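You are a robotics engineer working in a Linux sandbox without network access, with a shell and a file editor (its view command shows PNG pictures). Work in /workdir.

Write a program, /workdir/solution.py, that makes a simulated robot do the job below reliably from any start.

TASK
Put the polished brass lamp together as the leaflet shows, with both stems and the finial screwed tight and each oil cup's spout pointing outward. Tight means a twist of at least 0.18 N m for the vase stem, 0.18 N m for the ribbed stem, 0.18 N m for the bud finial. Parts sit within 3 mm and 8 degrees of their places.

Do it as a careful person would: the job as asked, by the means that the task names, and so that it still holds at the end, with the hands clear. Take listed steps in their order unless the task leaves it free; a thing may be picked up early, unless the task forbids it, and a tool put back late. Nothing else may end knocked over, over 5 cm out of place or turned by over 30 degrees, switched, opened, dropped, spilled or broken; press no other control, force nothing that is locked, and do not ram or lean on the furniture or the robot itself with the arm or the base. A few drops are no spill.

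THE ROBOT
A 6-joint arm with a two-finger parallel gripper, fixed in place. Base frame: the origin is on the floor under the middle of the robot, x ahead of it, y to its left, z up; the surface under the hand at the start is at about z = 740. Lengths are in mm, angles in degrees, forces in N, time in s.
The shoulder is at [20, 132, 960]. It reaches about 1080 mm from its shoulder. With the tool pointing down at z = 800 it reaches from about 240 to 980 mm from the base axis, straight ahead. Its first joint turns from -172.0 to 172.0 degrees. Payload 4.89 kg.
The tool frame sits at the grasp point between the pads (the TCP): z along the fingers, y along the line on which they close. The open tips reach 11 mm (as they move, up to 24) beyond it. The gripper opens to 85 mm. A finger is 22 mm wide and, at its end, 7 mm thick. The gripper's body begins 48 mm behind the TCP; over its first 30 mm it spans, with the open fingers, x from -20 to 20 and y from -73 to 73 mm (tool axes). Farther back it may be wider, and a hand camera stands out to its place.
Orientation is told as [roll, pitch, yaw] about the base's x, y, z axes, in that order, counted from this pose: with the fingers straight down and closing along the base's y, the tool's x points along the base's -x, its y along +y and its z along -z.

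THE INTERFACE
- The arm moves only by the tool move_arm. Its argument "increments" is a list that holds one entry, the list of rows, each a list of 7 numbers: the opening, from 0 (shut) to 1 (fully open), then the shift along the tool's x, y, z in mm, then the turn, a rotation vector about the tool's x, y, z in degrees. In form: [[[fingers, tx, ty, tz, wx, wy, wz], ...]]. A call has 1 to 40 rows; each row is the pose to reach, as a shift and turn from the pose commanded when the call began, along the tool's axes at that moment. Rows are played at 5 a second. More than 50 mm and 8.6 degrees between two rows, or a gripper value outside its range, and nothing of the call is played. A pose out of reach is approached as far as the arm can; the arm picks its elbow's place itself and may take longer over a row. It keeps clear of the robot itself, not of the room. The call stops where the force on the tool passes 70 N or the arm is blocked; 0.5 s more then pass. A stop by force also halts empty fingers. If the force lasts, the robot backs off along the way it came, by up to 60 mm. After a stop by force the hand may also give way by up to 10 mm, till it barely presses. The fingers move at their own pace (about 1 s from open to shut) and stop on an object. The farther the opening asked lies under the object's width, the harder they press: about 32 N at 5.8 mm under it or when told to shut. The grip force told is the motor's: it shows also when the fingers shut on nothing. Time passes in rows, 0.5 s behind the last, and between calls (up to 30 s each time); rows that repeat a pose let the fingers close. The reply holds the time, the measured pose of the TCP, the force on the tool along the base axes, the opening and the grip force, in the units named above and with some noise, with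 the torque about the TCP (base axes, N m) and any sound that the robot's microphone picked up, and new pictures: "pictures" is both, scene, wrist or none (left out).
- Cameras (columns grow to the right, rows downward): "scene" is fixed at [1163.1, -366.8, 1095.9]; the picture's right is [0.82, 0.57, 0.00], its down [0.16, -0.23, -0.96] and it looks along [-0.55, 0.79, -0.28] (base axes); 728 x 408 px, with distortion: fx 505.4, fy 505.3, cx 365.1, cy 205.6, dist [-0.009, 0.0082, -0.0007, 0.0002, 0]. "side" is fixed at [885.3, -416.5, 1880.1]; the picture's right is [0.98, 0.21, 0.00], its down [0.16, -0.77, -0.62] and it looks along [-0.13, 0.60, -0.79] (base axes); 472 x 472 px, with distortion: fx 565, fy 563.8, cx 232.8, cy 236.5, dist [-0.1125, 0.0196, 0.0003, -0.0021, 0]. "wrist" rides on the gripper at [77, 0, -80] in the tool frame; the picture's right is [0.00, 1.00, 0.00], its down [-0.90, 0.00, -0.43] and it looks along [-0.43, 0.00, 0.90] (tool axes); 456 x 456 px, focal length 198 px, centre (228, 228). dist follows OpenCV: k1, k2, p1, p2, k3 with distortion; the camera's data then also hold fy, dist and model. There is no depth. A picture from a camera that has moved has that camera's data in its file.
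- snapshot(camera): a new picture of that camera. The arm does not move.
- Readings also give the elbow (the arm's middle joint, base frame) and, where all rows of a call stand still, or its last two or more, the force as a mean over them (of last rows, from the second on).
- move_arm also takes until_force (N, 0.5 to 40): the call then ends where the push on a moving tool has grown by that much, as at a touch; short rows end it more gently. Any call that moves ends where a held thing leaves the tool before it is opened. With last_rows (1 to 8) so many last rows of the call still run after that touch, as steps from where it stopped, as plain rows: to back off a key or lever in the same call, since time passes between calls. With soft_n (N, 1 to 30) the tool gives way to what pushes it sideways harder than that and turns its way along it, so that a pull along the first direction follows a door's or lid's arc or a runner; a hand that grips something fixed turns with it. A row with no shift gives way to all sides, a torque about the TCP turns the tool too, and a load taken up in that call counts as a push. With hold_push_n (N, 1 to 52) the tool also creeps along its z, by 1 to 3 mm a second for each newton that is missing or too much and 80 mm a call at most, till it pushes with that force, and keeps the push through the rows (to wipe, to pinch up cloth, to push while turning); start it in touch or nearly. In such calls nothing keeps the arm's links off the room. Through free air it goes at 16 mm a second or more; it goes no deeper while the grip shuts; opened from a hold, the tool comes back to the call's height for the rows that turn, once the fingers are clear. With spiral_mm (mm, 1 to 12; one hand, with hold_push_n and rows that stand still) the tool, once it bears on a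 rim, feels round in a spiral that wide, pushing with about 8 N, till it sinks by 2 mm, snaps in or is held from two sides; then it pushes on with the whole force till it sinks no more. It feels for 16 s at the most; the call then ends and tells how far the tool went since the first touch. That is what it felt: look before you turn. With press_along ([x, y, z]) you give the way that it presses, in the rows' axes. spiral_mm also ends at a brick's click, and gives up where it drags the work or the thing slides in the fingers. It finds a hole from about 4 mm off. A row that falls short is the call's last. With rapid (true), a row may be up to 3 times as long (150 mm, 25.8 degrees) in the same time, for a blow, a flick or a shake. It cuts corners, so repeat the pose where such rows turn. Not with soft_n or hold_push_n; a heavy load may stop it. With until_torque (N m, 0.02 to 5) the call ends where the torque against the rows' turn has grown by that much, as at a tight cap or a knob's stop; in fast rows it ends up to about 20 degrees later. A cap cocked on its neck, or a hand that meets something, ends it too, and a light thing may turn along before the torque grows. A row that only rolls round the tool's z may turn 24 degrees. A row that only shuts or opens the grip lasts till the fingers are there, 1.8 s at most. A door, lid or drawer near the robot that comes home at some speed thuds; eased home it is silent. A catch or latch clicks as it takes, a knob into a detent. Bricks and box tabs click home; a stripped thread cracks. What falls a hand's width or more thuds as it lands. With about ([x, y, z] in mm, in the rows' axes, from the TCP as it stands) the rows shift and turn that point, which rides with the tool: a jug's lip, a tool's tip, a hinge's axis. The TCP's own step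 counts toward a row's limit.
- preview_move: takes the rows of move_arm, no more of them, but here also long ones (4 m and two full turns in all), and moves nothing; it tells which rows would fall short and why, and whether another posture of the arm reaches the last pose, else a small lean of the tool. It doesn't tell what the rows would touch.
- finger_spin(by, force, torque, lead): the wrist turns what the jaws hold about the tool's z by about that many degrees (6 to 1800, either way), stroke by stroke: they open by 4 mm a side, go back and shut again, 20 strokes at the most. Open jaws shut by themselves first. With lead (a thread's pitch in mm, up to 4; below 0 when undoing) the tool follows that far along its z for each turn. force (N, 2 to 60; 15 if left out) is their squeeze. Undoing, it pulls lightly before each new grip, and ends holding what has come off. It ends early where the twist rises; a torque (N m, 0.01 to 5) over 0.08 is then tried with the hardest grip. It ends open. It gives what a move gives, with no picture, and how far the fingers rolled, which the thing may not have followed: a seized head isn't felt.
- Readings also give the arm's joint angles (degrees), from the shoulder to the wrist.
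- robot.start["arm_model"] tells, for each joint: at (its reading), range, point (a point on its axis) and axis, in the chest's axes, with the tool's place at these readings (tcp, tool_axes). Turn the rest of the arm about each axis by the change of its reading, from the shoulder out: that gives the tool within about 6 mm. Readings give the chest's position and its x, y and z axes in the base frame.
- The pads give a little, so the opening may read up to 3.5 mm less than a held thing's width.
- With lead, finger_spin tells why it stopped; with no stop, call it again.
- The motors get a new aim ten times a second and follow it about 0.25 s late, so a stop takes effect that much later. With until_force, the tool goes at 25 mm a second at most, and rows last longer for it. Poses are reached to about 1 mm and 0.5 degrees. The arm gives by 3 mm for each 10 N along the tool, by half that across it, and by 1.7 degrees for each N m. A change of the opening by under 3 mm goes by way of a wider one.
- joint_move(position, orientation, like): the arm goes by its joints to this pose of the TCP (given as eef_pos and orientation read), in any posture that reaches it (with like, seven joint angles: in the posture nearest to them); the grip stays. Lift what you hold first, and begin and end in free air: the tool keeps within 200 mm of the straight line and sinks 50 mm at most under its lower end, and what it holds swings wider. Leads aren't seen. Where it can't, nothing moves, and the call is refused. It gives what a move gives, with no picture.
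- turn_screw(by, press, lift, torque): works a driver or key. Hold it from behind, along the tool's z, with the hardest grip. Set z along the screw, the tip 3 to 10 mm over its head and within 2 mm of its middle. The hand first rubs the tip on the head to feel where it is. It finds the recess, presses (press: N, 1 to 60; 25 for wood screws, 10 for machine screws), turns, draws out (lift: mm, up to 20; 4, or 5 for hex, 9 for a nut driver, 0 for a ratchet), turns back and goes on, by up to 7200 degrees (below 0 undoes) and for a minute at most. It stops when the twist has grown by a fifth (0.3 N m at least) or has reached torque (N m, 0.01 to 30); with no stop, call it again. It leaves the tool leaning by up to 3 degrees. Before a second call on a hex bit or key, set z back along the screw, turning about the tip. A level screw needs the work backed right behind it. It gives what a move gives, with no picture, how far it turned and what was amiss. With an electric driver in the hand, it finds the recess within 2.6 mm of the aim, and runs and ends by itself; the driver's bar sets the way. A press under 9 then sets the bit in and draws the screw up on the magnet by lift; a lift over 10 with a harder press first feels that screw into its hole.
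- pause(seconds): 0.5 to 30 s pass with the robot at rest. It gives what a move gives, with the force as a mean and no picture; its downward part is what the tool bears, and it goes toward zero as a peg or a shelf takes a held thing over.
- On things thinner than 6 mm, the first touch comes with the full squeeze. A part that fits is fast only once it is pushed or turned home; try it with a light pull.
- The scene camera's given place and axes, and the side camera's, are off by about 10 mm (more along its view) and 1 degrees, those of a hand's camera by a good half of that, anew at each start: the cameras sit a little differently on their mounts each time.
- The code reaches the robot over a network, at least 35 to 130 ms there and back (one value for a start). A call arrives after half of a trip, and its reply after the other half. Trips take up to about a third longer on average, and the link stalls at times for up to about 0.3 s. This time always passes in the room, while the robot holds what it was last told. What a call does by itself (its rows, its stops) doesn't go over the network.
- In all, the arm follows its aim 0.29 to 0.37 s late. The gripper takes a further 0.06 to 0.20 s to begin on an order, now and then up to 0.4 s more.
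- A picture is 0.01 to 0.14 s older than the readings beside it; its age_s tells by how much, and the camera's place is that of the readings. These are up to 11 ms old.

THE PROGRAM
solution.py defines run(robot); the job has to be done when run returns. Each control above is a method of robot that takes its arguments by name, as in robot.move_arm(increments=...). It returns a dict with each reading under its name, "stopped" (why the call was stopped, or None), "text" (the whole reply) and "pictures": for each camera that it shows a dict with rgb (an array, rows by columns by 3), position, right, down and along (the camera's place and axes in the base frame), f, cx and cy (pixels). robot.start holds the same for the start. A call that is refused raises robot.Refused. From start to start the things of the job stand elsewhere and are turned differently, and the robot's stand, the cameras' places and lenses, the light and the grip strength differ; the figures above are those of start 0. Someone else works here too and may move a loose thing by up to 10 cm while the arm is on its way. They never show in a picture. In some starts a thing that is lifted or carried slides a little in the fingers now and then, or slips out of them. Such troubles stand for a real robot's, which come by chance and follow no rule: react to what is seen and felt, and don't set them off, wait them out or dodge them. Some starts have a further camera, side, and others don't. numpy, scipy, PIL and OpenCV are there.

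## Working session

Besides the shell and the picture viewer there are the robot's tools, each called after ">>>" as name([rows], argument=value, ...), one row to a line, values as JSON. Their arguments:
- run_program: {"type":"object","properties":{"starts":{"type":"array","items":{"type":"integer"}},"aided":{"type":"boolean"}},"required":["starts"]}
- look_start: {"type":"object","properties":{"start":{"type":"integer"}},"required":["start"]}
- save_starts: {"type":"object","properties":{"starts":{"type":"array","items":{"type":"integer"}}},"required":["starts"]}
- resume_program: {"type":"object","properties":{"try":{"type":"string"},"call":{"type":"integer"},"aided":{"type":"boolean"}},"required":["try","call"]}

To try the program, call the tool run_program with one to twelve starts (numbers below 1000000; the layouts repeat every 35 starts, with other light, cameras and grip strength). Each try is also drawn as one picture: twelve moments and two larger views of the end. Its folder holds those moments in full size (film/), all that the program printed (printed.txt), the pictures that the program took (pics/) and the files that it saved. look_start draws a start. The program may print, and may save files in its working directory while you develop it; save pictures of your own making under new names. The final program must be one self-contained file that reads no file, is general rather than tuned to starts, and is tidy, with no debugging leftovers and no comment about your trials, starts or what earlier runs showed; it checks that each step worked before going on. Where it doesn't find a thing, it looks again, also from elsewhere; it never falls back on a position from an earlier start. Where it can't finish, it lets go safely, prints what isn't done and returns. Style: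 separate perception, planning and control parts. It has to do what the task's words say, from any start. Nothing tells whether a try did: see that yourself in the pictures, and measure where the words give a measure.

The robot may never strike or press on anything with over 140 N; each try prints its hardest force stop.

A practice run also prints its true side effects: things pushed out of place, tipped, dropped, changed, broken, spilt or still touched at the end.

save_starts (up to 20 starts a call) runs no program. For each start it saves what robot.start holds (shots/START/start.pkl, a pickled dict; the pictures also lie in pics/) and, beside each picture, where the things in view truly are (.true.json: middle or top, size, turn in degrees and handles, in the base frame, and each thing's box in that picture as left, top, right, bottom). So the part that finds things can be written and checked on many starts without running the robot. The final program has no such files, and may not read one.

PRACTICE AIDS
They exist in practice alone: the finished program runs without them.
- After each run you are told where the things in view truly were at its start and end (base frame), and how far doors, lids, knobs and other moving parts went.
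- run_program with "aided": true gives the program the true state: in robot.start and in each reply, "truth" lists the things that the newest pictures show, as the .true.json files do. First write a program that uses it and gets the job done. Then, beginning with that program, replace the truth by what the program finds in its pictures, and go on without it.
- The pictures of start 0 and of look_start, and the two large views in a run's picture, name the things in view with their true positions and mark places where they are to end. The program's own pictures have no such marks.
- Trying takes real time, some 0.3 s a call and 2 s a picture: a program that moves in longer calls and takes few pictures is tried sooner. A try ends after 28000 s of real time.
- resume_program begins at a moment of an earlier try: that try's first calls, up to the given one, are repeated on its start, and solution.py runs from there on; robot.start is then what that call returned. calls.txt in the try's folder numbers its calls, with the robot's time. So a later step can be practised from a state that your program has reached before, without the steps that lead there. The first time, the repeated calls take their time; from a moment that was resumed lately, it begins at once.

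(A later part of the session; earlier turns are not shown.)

>>> run_program(starts=[19,28,30,31,32,33,34,54,63,57], aided=true)

```text
start 19: the program ran to its end; ended at 1455 s after 491 calls; force stops 0; side effects: none; picture: runs/026_start19/film.png
truly, at the start (base frame, mm): lamp foot middle [412.0, 249.0, 779.0], turned -108.0 degrees; drip plate middle [236.0, 479.0, 751.0], turned 117.0 degrees; large bead middle [334.0, 702.0, 747.0], turned -48.0 degrees; five-armed ring middle [503.0, 714.0, 751.0], turned -48.0 degrees; oil cup middle [790.0, 21.0, 754.0], turned 8.0 degrees; oil cup middle [740.0, 395.0, 754.0], turned 70.0 degrees; oil cup middle [823.0, 106.0, 754.0], turned 55.0 degrees; oil cup middle [641.0, 349.0, 754.0], turned -28.0 degrees; oil cup middle [830.0, 338.0, 754.0], turned -144.0 degrees; lipped bowl middle [984.0, 114.0, 752.0], turned 12.0 degrees; small bead middle [703.0, 257.0, 746.0], turned -121.0 degrees; vase stem middle [404.0, 651.0, 781.0], turned 147.0 degrees; ribbed stem middle [419.0, 537.0, 785.0], turned 76.0 degrees; bud finial middle [675.0, 447.0, 761.0], turned -75.0 degrees
truly, at the end (base frame, mm): lamp foot middle [421.0, 257.0, 779.0], turned -107.0 degrees; drip plate middle [420.0, 257.0, 783.0], turned 93.0 degrees; large bead middle [421.0, 257.0, 801.0], turned -88.0 degrees; five-armed ring middle [415.0, 255.0, 870.0], turned -73.0 degrees; oil cup middle [488.0, 234.0, 879.0], turned 71.0 degrees; oil cup middle [354.0, 237.0, 879.0], turned -73.0 degrees; oil cup middle [464.0, 313.0, 879.0], turned 143.0 degrees; oil cup middle [420.0, 187.0, 879.0], turned -1.0 degrees; oil cup middle [381.0, 315.0, 879.0], turned -146.0 degrees; lipped bowl middle [421.0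, 257.0, 938.0], turned 2.0 degrees; small bead middle [421.0, 256.0, 956.0], turned -112.0 degrees; vase stem middle [421.0, 257.0, 850.0], turned 92.0 degrees; ribbed stem middle [421.0, 257.0, 926.0], turned 21.0 degrees; bud finial middle [421.0, 257.0, 983.0], turned -119.0 degrees
Looking again: the part has slipped in the fingers, or out of them
Looking again: the part has slipped in the fingers, or out of them
The vase stem is screwed down to 0.50 N m.
The ribbed stem is screwed down to 0.50 N m.
Looking again: the hole of the oil cup was not found
The bud finial is screwed down to 0.50 N m.
The lamp is together.
cpu 68 sim 1454.8 setbacks 0

start 28: the program ran to its end; ended at 1096 s after 335 calls; force stops 0; side effects: none; picture: runs/026_start28/film.png
truly, at the start (base frame, mm): lamp foot middle [236.0, 399.0, 779.0], turned 56.0 degrees; drip plate middle [449.0, 301.0, 751.0], turned -41.0 degrees; large bead middle [323.0, 503.0, 747.0], turned -173.0 degrees; five-armed ring middle [88.0, 659.0, 751.0], turned 66.0 degrees; oil cup middle [583.0, 209.0, 754.0], turned -35.0 degrees; oil cup middle [688.0, 64.0, 754.0], turned -103.0 degrees; oil cup middle [872.0, 154.0, 754.0], turned -122.0 degrees; oil cup middle [564.0, 477.0, 754.0], turned -45.0 degrees; oil cup middle [920.0, 290.0, 754.0], turned -176.0 degrees; lipped bowl middle [750.0, 283.0, 752.0], turned -54.0 degrees; small bead middle [750.0, 139.0, 746.0], turned -137.0 degrees; vase stem middle [350.0, 639.0, 781.0], turned -98.0 degrees; ribbed stem middle [489.0, 458.0, 785.0], turned -53.0 degrees; bud finial middle [691.0, 224.0, 761.0], turned -167.0 degrees
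truly, at the end (base frame, mm): lamp foot middle [185.0, 445.0, 779.0], turned 54.0 degrees; drip plate middle [185.0, 445.0, 783.0], turned -3.0 degrees; large bead middle [185.0, 445.0, 801.0], turned -164.0 degrees; five-armed ring middle [188.0, 439.0, 870.0], turned 40.0 degrees; oil cup middle [230.0, 390.0, 879.0], turned 40.0 degrees; oil cup middle [116.0, 462.0, 879.0], turned -105.0 degrees; oil cup middle [180.0, 515.0, 879.0], turned -176.0 degrees; oil cup middle [146.0, 385.0, 879.0], turned -32.0 degrees; oil cup middle [249.0, 471.0, 879.0], turned 111.0 degrees; lipped bowl middle [184.0, 444.0, 938.0], turned -34.0 degrees; small bead middle [184.0, 444.0, 956.0], turned -82.0 degrees; vase stem middle [185.0, 445.0, 850.0], turned -124.0 degrees; ribbed stem middle [185.0, 445.0, 926.0], turned -58.0 degrees; bud finial middle [185.0, 445.0, 983.0], turned -156.0 degrees
Looking again: the lamp foot is not under the hand
The vase stem is screwed down to 0.50 N m.
The ribbed stem is screwed down to 0.50 N m.
The bud finial is screwed down to 0.50 N m.
The lamp is together.
cpu 61 sim 1096.1 setbacks 0

start 30: the program ran to its end; ended at 1401 s after 482 calls; force stops 0; side effects: none; picture: runs/026_start30/film.png
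truly, at the start (base frame, mm): lamp foot middle [717.0, 574.0, 779.0], turned 27.0 degrees; drip plate middle [307.0, 485.0, 751.0], turned -118.0 degrees; large bead middle [337.0, 692.0, 747.0], turned -131.0 degrees; five-armed ring middle [529.0, 663.0, 751.0], turned -47.0 degrees; oil cup middle [591.0, 335.0, 754.0], turned 134.0 degrees; oil cup middle [486.0, 524.0, 754.0], turned 78.0 degrees; oil cup middle [821.0, 276.0, 754.0], turned -95.0 degrees; oil cup middle [889.0, 143.0, 754.0], turned -102.0 degrees; oil cup middle [660.0, 207.0, 754.0], turned -128.0 degrees; lipped bowl middle [801.0, 433.0, 752.0], turned -51.0 degrees; small bead middle [945.0, 404.0, 746.0], turned -15.0 degrees; vase stem middle [400.0, 612.0, 781.0], turned -130.0 degrees; ribbed stem middle [428.0, 760.0, 785.0], turned 165.0 degrees; bud finial middle [863.0, 543.0, 761.0], turned -127.0 degrees
truly, at the end (base frame, mm): lamp foot middle [688.0, 547.0, 779.0], turned 26.0 degrees; drip plate middle [687.0, 548.0, 783.0], turned -139.0 degrees; large bead middle [688.0, 548.0, 801.0], turned -150.0 degrees; five-armed ring middle [681.0, 544.0, 870.0], turned -59.0 degrees; oil cup middle [703.0, 478.0, 879.0], turned 14.0 degrees; oil cup middle [757.0, 542.0, 879.0], turned 86.0 degrees; oil cup middle [633.0, 593.0, 879.0], turned -131.0 degrees; oil cup middle [626.0, 511.0, 879.0], turned -58.0 degrees; oil cup middle [714.0, 612.0, 879.0], turned 157.0 degrees; lipped bowl middle [687.0, 547.0, 938.0], turned -56.0 degrees; small bead middle [688.0, 547.0, 956.0], turned 4.0 degrees; vase stem middle [688.0, 547.0, 850.0], turned -173.0 degrees; ribbed stem middle [688.0, 547.0, 926.0], turned 122.0 degrees; bud finial middle [688.0, 547.0, 983.0], turned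 -151.0 degrees
Looking again: the part has slipped in the fingers, or out of them
The vase stem is screwed down to 0.50 N m.
The ribbed stem is screwed down to 0.50 N m.
Looking again: the part has slipped in the fingers, or out of them
The bud finial is screwed down to 0.50 N m.
The lamp is together.
cpu 83 sim 1400.6 setbacks 0

start 31: the program ran to its end; ended at 1170 s after 354 calls; force stops 0; side effects: none; picture: runs/026_start31/film.png
truly, at the start (base frame, mm): lamp foot middle [731.0, 87.0, 779.0], turned -43.0 degrees; drip plate middle [512.0, 140.0, 751.0], turned -19.0 degrees; large bead middle [454.0, 450.0, 747.0], turned 160.0 degrees; five-armed ring middle [750.0, 302.0, 751.0], turned -100.0 degrees; oil cup middle [677.0, -288.0, 754.0], turned -172.0 degrees; oil cup middle [624.0, -117.0, 754.0], turned 129.0 degrees; oil cup middle [849.0, -398.0, 754.0], turned -12.0 degrees; oil cup middle [721.0, -479.0, 754.0], turned -179.0 degrees; oil cup middle [508.0, -79.0, 754.0], turned -173.0 degrees; lipped bowl middle [772.0, -140.0, 752.0], turned 125.0 degrees; small bead middle [576.0, 6.0, 746.0], turned 5.0 degrees; vase stem middle [657.0, 451.0, 781.0], turned 141.0 degrees; ribbed stem middle [874.0, 342.0, 785.0], turned -163.0 degrees; bud finial middle [543.0, -265.0, 761.0], turned -177.0 degrees
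truly, at the end (base frame, mm): lamp foot middle [731.0, 87.0, 779.0], turned -43.0 degrees; drip plate middle [732.0, 87.0, 783.0], turned -29.0 degrees; large bead middle [732.0, 88.0, 801.0], turned 120.0 degrees; five-armed ring middle [725.0, 88.0, 870.0], turned -93.0 degrees; oil cup middle [661.0, 91.0, 879.0], turned -92.0 degrees; oil cup middle [786.0, 44.0, 879.0], turned 52.0 degrees; oil cup middle [706.0, 21.0, 879.0], turned -21.0 degrees; oil cup middle [713.0, 156.0, 879.0], turned -165.0 degrees; oil cup middle [790.0, 126.0, 879.0], turned 123.0 degrees; lipped bowl middle [732.0, 87.0, 938.0], turned 127.0 degrees; small bead middle [732.0, 87.0, 956.0], turned 15.0 degrees; vase stem middle [731.0, 87.0, 850.0], turned 84.0 degrees; ribbed stem middle [731.0, 87.0, 926.0], turned 151.0 degrees; bud finial middle [731.0, 87.0, 983.0], turned -172.0 degrees
The vase stem is screwed down to 0.50 N m.
The ribbed stem is screwed down to 0.50 N m.
The bud finial is screwed down to 0.50 N m.
The lamp is together.
cpu 64 sim 1170.2 setbacks 0

start 32: the program ran to its end; ended at 1368 s after 449 calls; force stops 0; side effects: none; picture: runs/026_start32/film.png
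truly, at the start (base frame, mm): lamp foot middle [585.0, 379.0, 779.0], turned -155.0 degrees; drip plate middle [382.0, 440.0, 751.0], turned -47.0 degrees; large bead middle [172.0, 530.0, 747.0], turned 128.0 degrees; five-armed ring middle [508.0, 583.0, 751.0], turned -145.0 degrees; oil cup middle [500.0, 257.0, 754.0], turned 90.0 degrees; oil cup middle [758.0, -48.0, 754.0], turned 98.0 degrees; oil cup middle [699.0, 154.0, 754.0], turned 170.0 degrees; oil cup middle [877.0, 111.0, 754.0], turned -146.0 degrees; oil cup middle [719.0, 439.0, 754.0], turned -138.0 degrees; lipped bowl middle [786.0, 304.0, 752.0], turned -55.0 degrees; small bead middle [814.0, 65.0, 746.0], turned 18.0 degrees; vase stem middle [283.0, 316.0, 781.0], turned -56.0 degrees; ribbed stem middle [524.0, 782.0, 785.0], turned 34.0 degrees; bud finial middle [1046.0, 224.0, 761.0], turned 63.0 degrees
truly, at the end (base frame, mm): lamp foot middle [584.0, 378.0, 779.0], turned -157.0 degrees; drip plate middle [585.0, 378.0, 783.0], turned -69.0 degrees; large bead middle [585.0, 378.0, 801.0], turned 88.0 degrees; five-armed ring middle [580.0, 383.0, 870.0], turned -136.0 degrees; oil cup middle [522.0, 347.0, 879.0], turned -64.0 degrees; oil cup middle [654.0, 366.0, 879.0], turned 80.0 degrees; oil cup middle [618.0, 440.0, 879.0], turned 152.0 degrees; oil cup middle [535.0, 429.0, 879.0], turned -135.0 degrees; oil cup middle [594.0, 309.0, 879.0], turned 8.0 degrees; lipped bowl middle [585.0, 379.0, 938.0], turned -58.0 degrees; small bead middle [585.0, 379.0, 956.0], turned 46.0 degrees; vase stem middle [584.0, 378.0, 850.0], turned -90.0 degrees; ribbed stem middle [584.0, 378.0, 926.0], turned -17.0 degrees; bud finial middle [584.0, 378.0, 983.0], turned 49.0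 degrees
Looking again: the fingers did not close properly on the bud finial
The vase stem is screwed down to 0.50 N m.
The ribbed stem is screwed down to 0.45 N m.
The bud finial is screwed down to 0.37 N m.
The lamp is together.
cpu 82 sim 1367.6 setbacks 0

start 33: the program ran to its end; ended at 1147 s after 351 calls; force stops 0; side effects: none; picture: runs/026_start33/film.png
truly, at the start (base frame, mm): lamp foot middle [594.0, 587.0, 779.0], turned -25.0 degrees; drip plate middle [259.0, 356.0, 751.0], turned 55.0 degrees; large bead middle [155.0, 611.0, 747.0], turned -130.0 degrees; five-armed ring middle [418.0, 762.0, 751.0], turned 125.0 degrees; oil cup middle [805.0, 258.0, 754.0], turned 21.0 degrees; oil cup middle [480.0, 496.0, 754.0], turned 121.0 degrees; oil cup middle [623.0, 188.0, 754.0], turned 148.0 degrees; oil cup middle [745.0, 137.0, 754.0], turned -34.0 degrees; oil cup middle [527.0, 398.0, 754.0], turned 135.0 degrees; lipped bowl middle [720.0, 464.0, 752.0], turned 12.0 degrees; small bead middle [909.0, 424.0, 746.0], turned -162.0 degrees; vase stem middle [251.0, 683.0, 781.0], turned 165.0 degrees; ribbed stem middle [267.0, 781.0, 785.0], turned -66.0 degrees; bud finial middle [732.0, 335.0, 761.0], turned 140.0 degrees
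truly, at the end (base frame, mm): lamp foot middle [594.0, 587.0, 779.0], turned -25.0 degrees; drip plate middle [594.0, 586.0, 783.0], turned 56.0 degrees; large bead middle [595.0, 587.0, 801.0], turned -159.0 degrees; five-armed ring middle [599.0, 587.0, 870.0], turned 93.0 degrees; oil cup middle [664.0, 590.0, 879.0], turned 92.0 degrees; oil cup middle [539.0, 543.0, 879.0], turned -51.0 degrees; oil cup middle [612.0, 655.0, 879.0], turned 165.0 degrees; oil cup middle [619.0, 521.0, 879.0], turned 22.0 degrees; oil cup middle [535.0, 625.0, 879.0], turned -123.0 degrees; lipped bowl middle [593.0, 586.0, 938.0], turned 27.0 degrees; small bead middle [593.0, 586.0, 956.0], turned -143.0 degrees; vase stem middle [594.0, 587.0, 850.0], turned 105.0 degrees; ribbed stem middle [594.0, 587.0, 926.0], turned -123.0 degrees; bud finial middle [594.0, 587.0, 983.0], turned 127.0 degrees
The vase stem is screwed down to 0.50 N m.
The ribbed stem is screwed down to 0.50 N m.
The bud finial is screwed down to 0.50 N m.
The lamp is together.
cpu 58 sim 1147.0 setbacks 0

start 34: the program ran to its end; ended at 1293 s after 444 calls; force stops 0; side effects: none; picture: runs/026_start34/film.png
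truly, at the start (base frame, mm): lamp foot middle [544.0, 568.0, 779.0], turned -148.0 degrees; drip plate middle [252.0, 497.0, 751.0], turned -28.0 degrees; large bead middle [141.0, 617.0, 747.0], turned 143.0 degrees; five-armed ring middle [377.0, 708.0, 751.0], turned 131.0 degrees; oil cup middle [766.0, 410.0, 754.0], turned 173.0 degrees; oil cup middle [515.0, 310.0, 754.0], turned 148.0 degrees; oil cup middle [737.0, 259.0, 754.0], turned 28.0 degrees; oil cup middle [886.0, 322.0, 754.0], turned -154.0 degrees; oil cup middle [762.0, 172.0, 754.0], turned -132.0 degrees; lipped bowl middle [399.0, 402.0, 752.0], turned -92.0 degrees; small bead middle [685.0, 485.0, 746.0], turned -114.0 degrees; vase stem middle [172.0, 803.0, 781.0], turned -26.0 degrees; ribbed stem middle [288.0, 837.0, 785.0], turned -67.0 degrees; bud finial middle [568.0, 60.0, 761.0], turned 21.0 degrees
truly, at the end (base frame, mm): lamp foot middle [544.0, 568.0, 779.0], turned -148.0 degrees; drip plate middle [544.0, 569.0, 783.0], turned -38.0 degrees; large bead middle [544.0, 568.0, 801.0], turned 112.0 degrees; five-armed ring middle [550.0, 568.0, 870.0], turned 94.0 degrees; oil cup middle [490.0, 522.0, 879.0], turned -50.0 degrees; oil cup middle [614.0, 573.0, 879.0], turned 93.0 degrees; oil cup middle [571.0, 503.0, 879.0], turned 20.0 degrees; oil cup middle [560.0, 636.0, 879.0], turned 166.0 degrees; oil cup middle [484.0, 605.0, 879.0], turned -122.0 degrees; lipped bowl middle [544.0, 568.0, 938.0], turned -118.0 degrees; small bead middle [544.0, 567.0, 956.0], turned 15.0 degrees; vase stem middle [544.0, 568.0, 850.0], turned -82.0 degrees; ribbed stem middle [544.0, 568.0, 926.0], turned -123.0 degrees; bud finial middle [544.0, 568.0, 983.0], turned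 38.0 degrees
The vase stem is screwed down to 0.50 N m.
The ribbed stem is screwed down to 0.50 N m.
Looking again: the part has slipped in the fingers, or out of them
Looking again: the part has slipped in the fingers, or out of them
The bud finial is screwed down to 0.50 N m.
The lamp is together.
cpu 81 sim 1292.8 setbacks 0

start 54: the program ran to its end; ended at 1295 s after 427 calls; force stops 0; side effects: none; picture: runs/026_start54/film.png
truly, at the start (base frame, mm): lamp foot middle [412.0, 249.0, 779.0], turned -108.0 degrees; drip plate middle [236.0, 479.0, 751.0], turned 117.0 degrees; large bead middle [335.0, 702.0, 747.0], turned -48.0 degrees; five-armed ring middle [503.0, 714.0, 751.0], turned -48.0 degrees; oil cup middle [790.0, 21.0, 754.0], turned 8.0 degrees; oil cup middle [740.0, 394.0, 754.0], turned 70.0 degrees; oil cup middle [823.0, 106.0, 754.0], turned 55.0 degrees; oil cup middle [641.0, 349.0, 754.0], turned -28.0 degrees; oil cup middle [830.0, 337.0, 754.0], turned -144.0 degrees; lipped bowl middle [984.0, 114.0, 752.0], turned 12.0 degrees; small bead middle [703.0, 257.0, 746.0], turned -121.0 degrees; vase stem middle [404.0, 651.0, 781.0], turned 147.0 degrees; ribbed stem middle [419.0, 536.0, 785.0], turned 76.0 degrees; bud finial middle [676.0, 447.0, 761.0], turned -75.0 degrees
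truly, at the end (base frame, mm): lamp foot middle [419.0, 256.0, 779.0], turned -108.0 degrees; drip plate middle [419.0, 256.0, 783.0], turned 81.0 degrees; large bead middle [420.0, 256.0, 801.0], turned -91.0 degrees; five-armed ring middle [413.0, 254.0, 870.0], turned -73.0 degrees; oil cup middle [485.0, 234.0, 879.0], turned 71.0 degrees; oil cup middle [352.0, 235.0, 879.0], turned -73.0 degrees; oil cup middle [460.0, 313.0, 879.0], turned 144.0 degrees; oil cup middle [419.0, 185.0, 879.0], turned 0.0 degrees; oil cup middle [378.0, 314.0, 879.0], turned -144.0 degrees; lipped bowl middle [420.0, 257.0, 938.0], turned -4.0 degrees; small bead middle [419.0, 256.0, 956.0], turned -118.0 degrees; vase stem middle [419.0, 256.0, 850.0], turned 90.0 degrees; ribbed stem middle [419.0, 256.0, 926.0], turned 19.0 degrees; bud finial middle [419.0, 256.0, 983.0], turned -125.0 degrees
The vase stem is screwed down to 0.50 N m.
The ribbed stem is screwed down to 0.50 N m.
Looking again: the part has slipped in the fingers, or out of them
The bud finial is screwed down to 0.50 N m.
The lamp is together.
cpu 68 sim 1294.5 setbacks 0

start 63: the program ran to its end; ended at 1156 s after 351 calls; force stops 0; side effects: none; picture: runs/026_start63/film.png
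truly, at the start (base frame, mm): lamp foot middle [236.0, 399.0, 779.0], turned 56.0 degrees; drip plate middle [449.0, 301.0, 751.0], turned -41.0 degrees; large bead middle [323.0, 503.0, 747.0], turned -173.0 degrees; five-armed ring middle [88.0, 659.0, 751.0], turned 66.0 degrees; oil cup middle [583.0, 209.0, 754.0], turned -35.0 degrees; oil cup middle [688.0, 64.0, 754.0], turned -103.0 degrees; oil cup middle [872.0, 154.0, 754.0], turned -122.0 degrees; oil cup middle [564.0, 477.0, 754.0], turned -45.0 degrees; oil cup middle [920.0, 290.0, 754.0], turned -176.0 degrees; lipped bowl middle [750.0, 283.0, 752.0], turned -54.0 degrees; small bead middle [750.0, 139.0, 746.0], turned -137.0 degrees; vase stem middle [350.0, 639.0, 781.0], turned -98.0 degrees; ribbed stem middle [489.0, 458.0, 785.0], turned -53.0 degrees; bud finial middle [691.0, 224.0, 761.0], turned -167.0 degrees
truly, at the end (base frame, mm): lamp foot middle [237.0, 403.0, 779.0], turned 55.0 degrees; drip plate middle [238.0, 402.0, 783.0], turned -13.0 degrees; large bead middle [238.0, 403.0, 801.0], turned -173.0 degrees; five-armed ring middle [241.0, 398.0, 870.0], turned 30.0 degrees; oil cup middle [272.0, 342.0, 879.0], turned 30.0 degrees; oil cup middle [173.0, 432.0, 879.0], turned -114.0 degrees; oil cup middle [246.0, 474.0, 879.0], turned 174.0 degrees; oil cup middle [191.0, 351.0, 879.0], turned -42.0 degrees; oil cup middle [307.0, 418.0, 879.0], turned 102.0 degrees; lipped bowl middle [237.0, 404.0, 938.0], turned -39.0 degrees; small bead middle [237.0, 403.0, 956.0], turned -87.0 degrees; vase stem middle [237.0, 403.0, 850.0], turned -138.0 degrees; ribbed stem middle [237.0, 403.0, 926.0], turned -72.0 degrees; bud finial middle [237.0, 403.0, 983.0], turned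 -165.0 degrees
The vase stem is screwed down to 0.50 N m.
The ribbed stem is screwed down to 0.50 N m.
The bud finial is screwed down to 0.50 N m.
The lamp is together.
cpu 62 sim 1155.8 setbacks 0

start 57: the program ran to its end; ended at 1232 s after 385 calls; force stops 0; side effects: none; picture: runs/026_start57/film.png
truly, at the start (base frame, mm): lamp foot middle [662.0, 588.0, 779.0], turned -70.0 degrees; drip plate middle [371.0, 574.0, 751.0], turned 126.0 degrees; large bead middle [148.0, 488.0, 747.0], turned -96.0 degrees; five-armed ring middle [436.0, 783.0, 751.0], turned -35.0 degrees; oil cup middle [445.0, 461.0, 754.0], turned -62.0 degrees; oil cup middle [748.0, 144.0, 754.0], turned 111.0 degrees; oil cup middle [782.0, 392.0, 754.0], turned -77.0 degrees; oil cup middle [482.0, 315.0, 754.0], turned -21.0 degrees; oil cup middle [580.0, 152.0, 754.0], turned 165.0 degrees; lipped bowl middle [656.0, 322.0, 752.0], turned 7.0 degrees; small bead middle [935.0, 486.0, 746.0], turned 153.0 degrees; vase stem middle [177.0, 754.0, 781.0], turned 102.0 degrees; ribbed stem middle [488.0, 897.0, 785.0], turned -42.0 degrees; bud finial middle [592.0, 397.0, 761.0], turned 39.0 degrees
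truly, at the end (base frame, mm): lamp foot middle [656.0, 583.0, 779.0], turned -69.0 degrees; drip plate middle [657.0, 583.0, 783.0], turned 116.0 degrees; large bead middle [657.0, 583.0, 801.0], turned -125.0 degrees; five-armed ring middle [651.0, 579.0, 870.0], turned -58.0 degrees; oil cup middle [602.0, 627.0, 879.0], turned -129.0 degrees; oil cup middle [726.0, 578.0, 879.0], turned 86.0 degrees; oil cup middle [597.0, 545.0, 879.0], turned -58.0 degrees; oil cup middle [674.0, 514.0, 879.0], turned 14.0 degrees; oil cup middle [682.0, 647.0, 879.0], turned 159.0 degrees; lipped bowl middle [656.0, 582.0, 938.0], turned 18.0 degrees; small bead middle [656.0, 582.0, 956.0], turned 166.0 degrees; vase stem middle [656.0, 583.0, 850.0], turned 33.0 degrees; ribbed stem middle [656.0, 583.0, 926.0], turned -91.0 degrees; bud finial middle [656.0, 583.0, 983.0], turned 13.0 degrees
The vase stem is screwed down to 0.50 N m.
The ribbed stem is screwed down to 0.50 N m.
The bud finial is screwed down to 0.50 N m.
The lamp is together.
cpu 77 sim 1231.5 setbacks 0
```

```bash
cd /workdir && cat build.sh && ls && wc -l src/* && grep -v "{} \[\]" tmp/m3.txt | tail -20; wc -l tmp/m3.txt; ps aux | grep -c mock
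```

```text
#!/bin/bash
# build.sh [dev [extra file]]
cd /workdir
python - "$@" <<'PY'
import sys,glob
s='\n\n\n'.join(open(f).read().strip('\n') for f in sorted(glob.glob('src/*.py')))+'\n'
if len(sys.argv)>1:
    s+=open('dev/debug.py').read()
    for f in sys.argv[2:]: s+=open(f).read()
open('solution.py','w').write(s)
compile(s,'solution.py','exec')
PY
build.sh
dev
pics
runs
shots
solution.py
src
start0
tmp
tools
  304 src/00_head.py
  385 src/10_perception.py
  560 src/20_planning.py
  116 src/30_control.py
  579 src/40_job.py
 1944 total
38 tmp/m3.txt
2
```

```bash
cd /workdir && diff -r src tmp/src_run026 && echo same; ls runs | tail -15
```

```text
same
023_start29
023_start30
024_start28
025_start19
025_start28
026_start19
026_start28
026_start30
026_start31
026_start32
026_start33
026_start34
026_start54
026_start57
026_start63
```

```bash
cd /workdir && cat tmp/m3.txt | tail -40; cat src/00_head.py
```

```text
19 100 ok picks 15 27s {} [] 
19 101 ok picks 22 31s {} [] 
20 102 ok picks 19 27s {} [] 
20 103 ok picks 20 21s {} [] 
21 104 ok picks 23 21s {} [] 
21 105 ok picks 16 17s {} [] 
22 106 ok picks 19 16s {} [] 
22 107 ok picks 16 16s {} [] 
23 108 ok picks 17 15s {} [] 
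23 109 ok picks 19 17s {} [] 
24 110 ok picks 15 12s {} [] 
24 111 ok picks 22 19s {} [] 
25 112 ok picks 21 23s {} [] 
25 113 ok picks 21 23s {} [] 
26 114 ok picks 20 15s {} [] 
26 115 ok picks 24 21s {} [] 
27 116 ok picks 20 21s {} [] 
27 117 ok picks 22 25s {} [] 
28 118 ok picks 13 11s {} [] 
28 119 ok picks 19 17s {} [] 
29 120 ok picks 20 23s {} [] 
29 121 ok picks 16 18s {} [] 
30 122 ok picks 22 30s {} [] 
30 123 ok picks 16 19s {} [] 
0 124 ok picks 20 25s {} [] 
0 125 ok picks 22 31s {} [] 
1 126 ok picks 17 21s {} [] 
1 127 ok picks 17 21s {} [] 
2 128 ok picks 19 27s {} [] 
2 129 ok picks 20 24s {} [] 
3 130 ok picks 16 15s {} [] 
3 131 ok picks 18 21s {} [] 
4 132 ok picks 16 18s {} [] 
4 133 ok picks 15 18s {} [] 
5 134 ok picks 26 35s {} [] 
5 135 ok picks 19 22s {} [] 
6 136 ok picks 18 27s {} [] 
6 137 ok picks 24 30s {} [] 
7 138 ok picks 15 14s {} [] 
"""Puts the brass lamp together as its leaflet shows.

Order of the leaflet: foot, drip plate, large bead, vase stem, five-armed ring, ribbed stem,
five oil cups, lipped bowl, small bead, bud finial.

The file has five parts: shapes, perception, planning, control, and the job itself.
Lengths are in mm, angles in degrees, forces in N and torques in N m.
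"""
import re
from dataclasses import dataclass
from functools import cached_property, partial
from typing import NamedTuple

import cv2
import numpy as np
from scipy import ndimage, sparse
from scipy.sparse.csgraph import dijkstra
from scipy.spatial import cKDTree
from scipy.spatial.transform import Rotation

TABLE = 740.0
UP = np.array([0.0, 0.0, 1.0])


class Setback(Exception):
    """A step did not work; the job looks again and repeats it."""


# ======================================================================================
# Shapes
# ======================================================================================

def wrap(angle, period=360.0):
    return (angle + period / 2) % period - period / 2


def heading(angle):
    angle = np.radians(angle)
    return np.stack([np.cos(angle), np.sin(angle), np.zeros_like(angle)], -1)


def inclined(direction, angle):
    """Unit vectors that lean from straight up by angle, toward the bearing direction."""
    angle = np.radians(angle)[..., None]
    return heading(direction) * np.sin(angle) + UP * np.cos(angle)


def bearing(vector):
    return np.degrees(np.arctan2(vector[..., 1], vector[..., 0]))


def rotation(vector):
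    return Rotation.from_rotvec(vector, degrees=True).as_matrix()


def unit(vector):
    return vector / np.linalg.norm(vector, axis=-1, keepdims=True)


def flat_distance(a, b):
    return np.hypot(a[..., 0] - b[..., 0], a[..., 1] - b[..., 1])


def combinations(*choices):
    """Every combination of the choices, as one flat array for each."""
    return [grid.ravel() for grid in np.meshgrid(*choices, indexing="ij")]


class Pose(NamedTuple):
    """A place p and axes R (columns) in the base frame; both may be stacks of many."""
    p: np.ndarray
    R: np.ndarray

    @staticmethod
    def upright(place, yaw=0.0, height=0.0):
        return Pose(np.array([place[0], place[1], TABLE + height]), rotation(UP * yaw))

    @property
    def yaw(self):
        return bearing(self.R[..., 0])

    @property
    def tilt(self):
        return np.degrees(np.arccos(np.clip(self.R[..., 2, 2], -1, 1)))

    def apply(self, points):
        return self.p[..., None, :] + points @ np.swapaxes(self.R, -1, -2)

    def then(self, other):
        return Pose(self.p + (self.R @ other.p[..., None])[..., 0], self.R @ other.R)

    def inverse(self):
        return Pose(-self.p @ self.R, self.R.T)

    def shifted(self, shift):
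        return Pose(self.p + shift, self.R)

    def raised(self, height):
        return self.shifted(UP * height)

    def at(self, index):
        return Pose(self.p[index], self.R[index])


def stacked(poses):
    return Pose(np.array([pose.p for pose in poses]), np.array([pose.R for pose in poses]))


def circle(radius, z, x=0.0):
    count = 96 if radius > 45 else 40 if radius > 5 else 20
    return heading(np.arange(count) * 360.0 / count) * radius + [x, 0.0, z]


def lathe(*profile, x=0.0):
    """The convex pieces of a turned body with this (radius, height) profile."""
    return [np.r_[circle(*low, x), circle(*high, x)] for low, high in zip(profile, profile[1:])]


def rod(bottom, top):
    return lathe((3.35, bottom), (3.35, top - 0.6), (2.8, top))


def spout(rim, height, half_angle, root, tip, tip_radius):
    """A lip drawn out of a bowl's rim along +x; root is (radius, height) of its lowest point."""
    edge = np.r_[heading(np.array([-half_angle, half_angle])) * rim,
                 heading(np.linspace(-55, 55, 9)) * tip_radius + [tip - tip_radius, 0, 0]]
    return [np.r_[edge + UP * height, edge + UP * (height - 1), [[root[0], 0, root[1]]]]]


def five_times(pieces):
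    return [piece @ rotation(UP * 72.0 * k).T for k in range(5) for piece in pieces]


def slab(*sections):
    """A convex piece through level rectangles, each given as (x0, x1, y0, y1, z)."""
    return [np.array([(x, y, z) for x0, x1, y0, y1, z in sections
                      for x in (x0, x1) for y in (y0, y1)], float)]


@dataclass(frozen=True, eq=False)
class Kind:
    """A kind of part. Its frame has the origin in the middle of its underside, z up."""
    name: str
    pieces: list        # convex point sets whose union is the part
    steps: tuple        # (radius, top) of a stack of cylinders that encloses it
    width: float        # its width between the pads
    tip: float          # the height of the fingertips in a grasp
    waist: float        # the height at which the pads bear on it
    seat: float = 0.0   # the height of its underside in the finished lamp
    entry: float = 0.0  # the height of the rod's or peg's top that it is lowered onto
    period: float = 0.0  # the turn after which it looks the same; 0 for a round part
    rests: tuple = ()   # the tilts in which it may come to lie after a fall
    thread: float = 0.0  # the length by which it is screwed down

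    @property
    def radius(self):
        return max(radius for radius, _ in self.steps)

    @property
    def height(self):
        return self.steps[-1][1]

    @cached_property
    def points(self):
        return np.concatenate(self.pieces)

    def cylinders(self, pose):
        """Upright cylinders (x, y, radius, bottom, top) that enclose it, for each of the poses."""
        radii, tops = np.array(self.steps, float).T
        half = np.diff(tops, prepend=0.0) / 2
        x, y, z = np.moveaxis(pose.apply(UP * (tops - half)[:, None]), -1, 0)
        lean = np.radians(pose.tilt)[..., None]
        rise = half * np.abs(np.cos(lean)) + radii * np.sin(lean)
        return np.stack([x, y, np.minimum(radii + half * np.sin(lean), np.hypot(radii, half)),
                         z - rise, z + rise], -1)


PEG_CIRCLE = 66.0   # the radius at which the ring's pegs stand
CUP_FOOT = 22.0     # the width of a cup's foot
BOWL_TURN = 4.0     # of the bowl's lips from the ring's arms
PITCH = 1.25        # of the threads

FOOT = Kind("lamp foot",
            lathe((72, 0), (72, 5.3), (65, 8), (63.6, 12), (50, 18), (30, 24), (22, 28), (24, 30),
                  (24, 32)) + rod(32, 79),
            ((72, 12), (62, 20), (44, 26), (24, 32), (4, 79)), width=7, tip=35, waist=45)
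PLATE = Kind("drip plate", lathe((40, 0), (75.2, 9.2)) + lathe((15, 0), (15, 21), (14, 22)),
             ((76, 10), (15, 22)), width=29.5, tip=7, waist=15, seat=32, entry=79)
LARGE_BEAD = Kind("large bead",
                  lathe((11, 0), (18.5, 2.5), (21.7, 5.3), (22.1, 7.5), (21.7, 9.7), (18.5, 12.8),
                        (11, 15)),
                  ((22, 15),), width=43, tip=2, waist=7.5, seat=54, entry=79, rests=(90,))
VASE = Kind("vase stem",
            lathe((11.5, 0), (17.5, 6), (18, 12), (17.3, 17), (9.7, 36), (9.9, 42.3), (15.7, 46),
                  (16, 50)) + rod(50, 82),
            ((18, 50), (4, 82)), width=36, tip=11.2, waist=12, seat=69, entry=79, rests=(93,),
            thread=5.0)
RING = Kind("five-armed ring",
            lathe((13.5, 0), (13.5, 22)) + five_times(
                slab((8, 9, -5.2, 5.2, 0), (8, 9, -5.2, 5.2, 6), (60, 61, -2.6, 2.6, 0),
                     (60, 61, -2.6, 2.6, 6))
                + lathe((11.2, 0), (11.2, 6), x=PEG_CIRCLE)
                + lathe((3.4, 6), (3.4, 15), x=PEG_CIRCLE)),
            ((78, 15), (14, 22)), width=27, tip=8.5, waist=15, seat=119, entry=151, period=72)
RIBBED = Kind("ribbed stem",
              lathe((11, 0), (15, 5), (12, 9), (15, 15), (12, 19), (15, 25), (12, 30), (15, 35),
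                    (12, 40), (15.2, 45)) + rod(45, 90),
              ((15, 45), (4, 90)), width=29, tip=21, waist=33, seat=141, entry=151, rests=(90,),
              thread=5.0)
CUP = Kind("oil cup",
           lathe((10, 0), (11, 3), (8.4, 7), (8.3, 11), (15.3, 14), (19.5, 18), (22, 25),
                 (22.3, 28)) + spout(22.3, 28, 38.5, (14, 14), 31.3, 7.2),
           ((12, 11), (31, 28)), width=44, tip=14, waist=25, seat=125, entry=134, period=360,
           rests=(61, 180))
BOWL = Kind("lipped bowl",
            lathe((22, 0), (32, 5), (40, 12), (40, 13.3)) + lathe((11, 0), (11, 24))
            + five_times(spout(40, 13.3, 11, (30, 6), 44.8, 2.7)),
            ((45, 14), (11, 24)), width=22, tip=9, waist=17, seat=186, entry=231, period=72)
SMALL_BEAD = Kind("small bead",
                  lathe((8.5, 0), (13.3, 1.8), (15.6, 4.3), (15.9, 6), (15.6, 7.7), (13.3, 10.2),
                        (8.5, 12)),
                  ((16, 12),), width=31, tip=1.8, waist=6, seat=210, entry=231, rests=(90,))
FINIAL = Kind("bud finial",
              lathe((9, 0), (9, 3), (12.8, 9.5), (14.5, 16), (13.5, 21), (8.8, 29), (3.5, 37),
                    (1.2, 43.5)),
              ((15, 28), (9, 44)), width=28, tip=5, waist=16, seat=222, entry=231,
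              rests=(72, 97, 119), thread=7.5)

ORDER = (FOOT, PLATE, LARGE_BEAD, VASE, RING, RIBBED, *[CUP] * 5, BOWL, SMALL_BEAD, FINIAL)


@dataclass(eq=False)
class Part:
    kind: Kind
    pose: Pose

    @staticmethod
    def resting(kind, place, axes):
        """The part on the table with these axes, its waist over place."""
        x, y, _ = place - axes[:, 2] * kind.waist
        return Part(kind, Pose(np.array([x, y, TABLE - (kind.points @ axes[2]).min()]), axes))

    @property
    def tipped(self):
        return self.pose.tilt > 25

    def pieces(self):
        return [self.pose.apply(piece) for piece in self.kind.pieces]

    def middle(self):
        return self.pose.p + self.pose.R[:, 2] * self.kind.waist

    def distance_to(self, other):
        return flat_distance(self.middle(), other.middle())

    def turned(self, angle):
        return Part(self.kind, Pose(self.pose.p, rotation(UP * angle) @ self.pose.R))


def joined(parts):
    """The parts of the lamp as one part, in the frame of the first."""
    base = parts[0].pose
    pieces = [base.inverse().apply(piece) for part in parts for piece in part.pieces()]
    points = np.concatenate(pieces)
    steps = ((np.hypot(*points[:, :2].T).max(), points[:, 2].max()),)
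    period = 72 if any(part.kind is RING for part in parts) else 0
    return Part(Kind("lamp", pieces, steps, FOOT.width, FOOT.tip, FOOT.waist, period=period), base)


class Leaflet(NamedTuple):
    """The leaning board: the middle of its lower edge, with x toward its back."""
    pose: Pose
    HALF_WIDTH, HEIGHT, LEAN = 218.0, 268.0, 30.0

    def corners(self, margin):
        side, back = self.HALF_WIDTH + margin, self.HEIGHT * np.tan(np.radians(self.LEAN))
        return self.pose.apply(np.array([(x, y, z) for y in (-side, side) for x, z in (
            (-margin / 2, 0), (back + 60, 0), (back, self.HEIGHT + margin))]))

    def distance(self, points):
        back, side, up = np.moveaxis((points - self.pose.p) @ self.pose.R, -1, 0)
        lean = np.radians(self.LEAN)
        return np.maximum.reduce([up * np.sin(lean) - back * np.cos(lean),
                                  np.abs(side) - self.HALF_WIDTH, up - self.HEIGHT])


OPEN = 85.0


def tip_reach(opening):
    """How far the fingertips stand out beyond the TCP; they swing on links 57 mm long."""
    return np.sqrt(57.15 ** 2 - (opening / 2 - 4.93) ** 2) - 32.45


def hand_pieces(opening):
    """The convex pieces of the gripper that its camera sees, in the tool frame."""
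    gap, tip = opening / 2, tip_reach(opening)
    knuckle = (-14, 14, gap - 1, gap + 26, tip - 38)
    finger = (slab((-11.5, 11.5, gap, gap + 9, tip), knuckle)
              + slab(knuckle, (-20, 20, 5, 76, -48)))
    return (finger + [piece * [1, -1, 1] for piece in finger]
            + slab((-20, 20, -76, 76, -48), (-20, 30, -76, 76, -78)))
```

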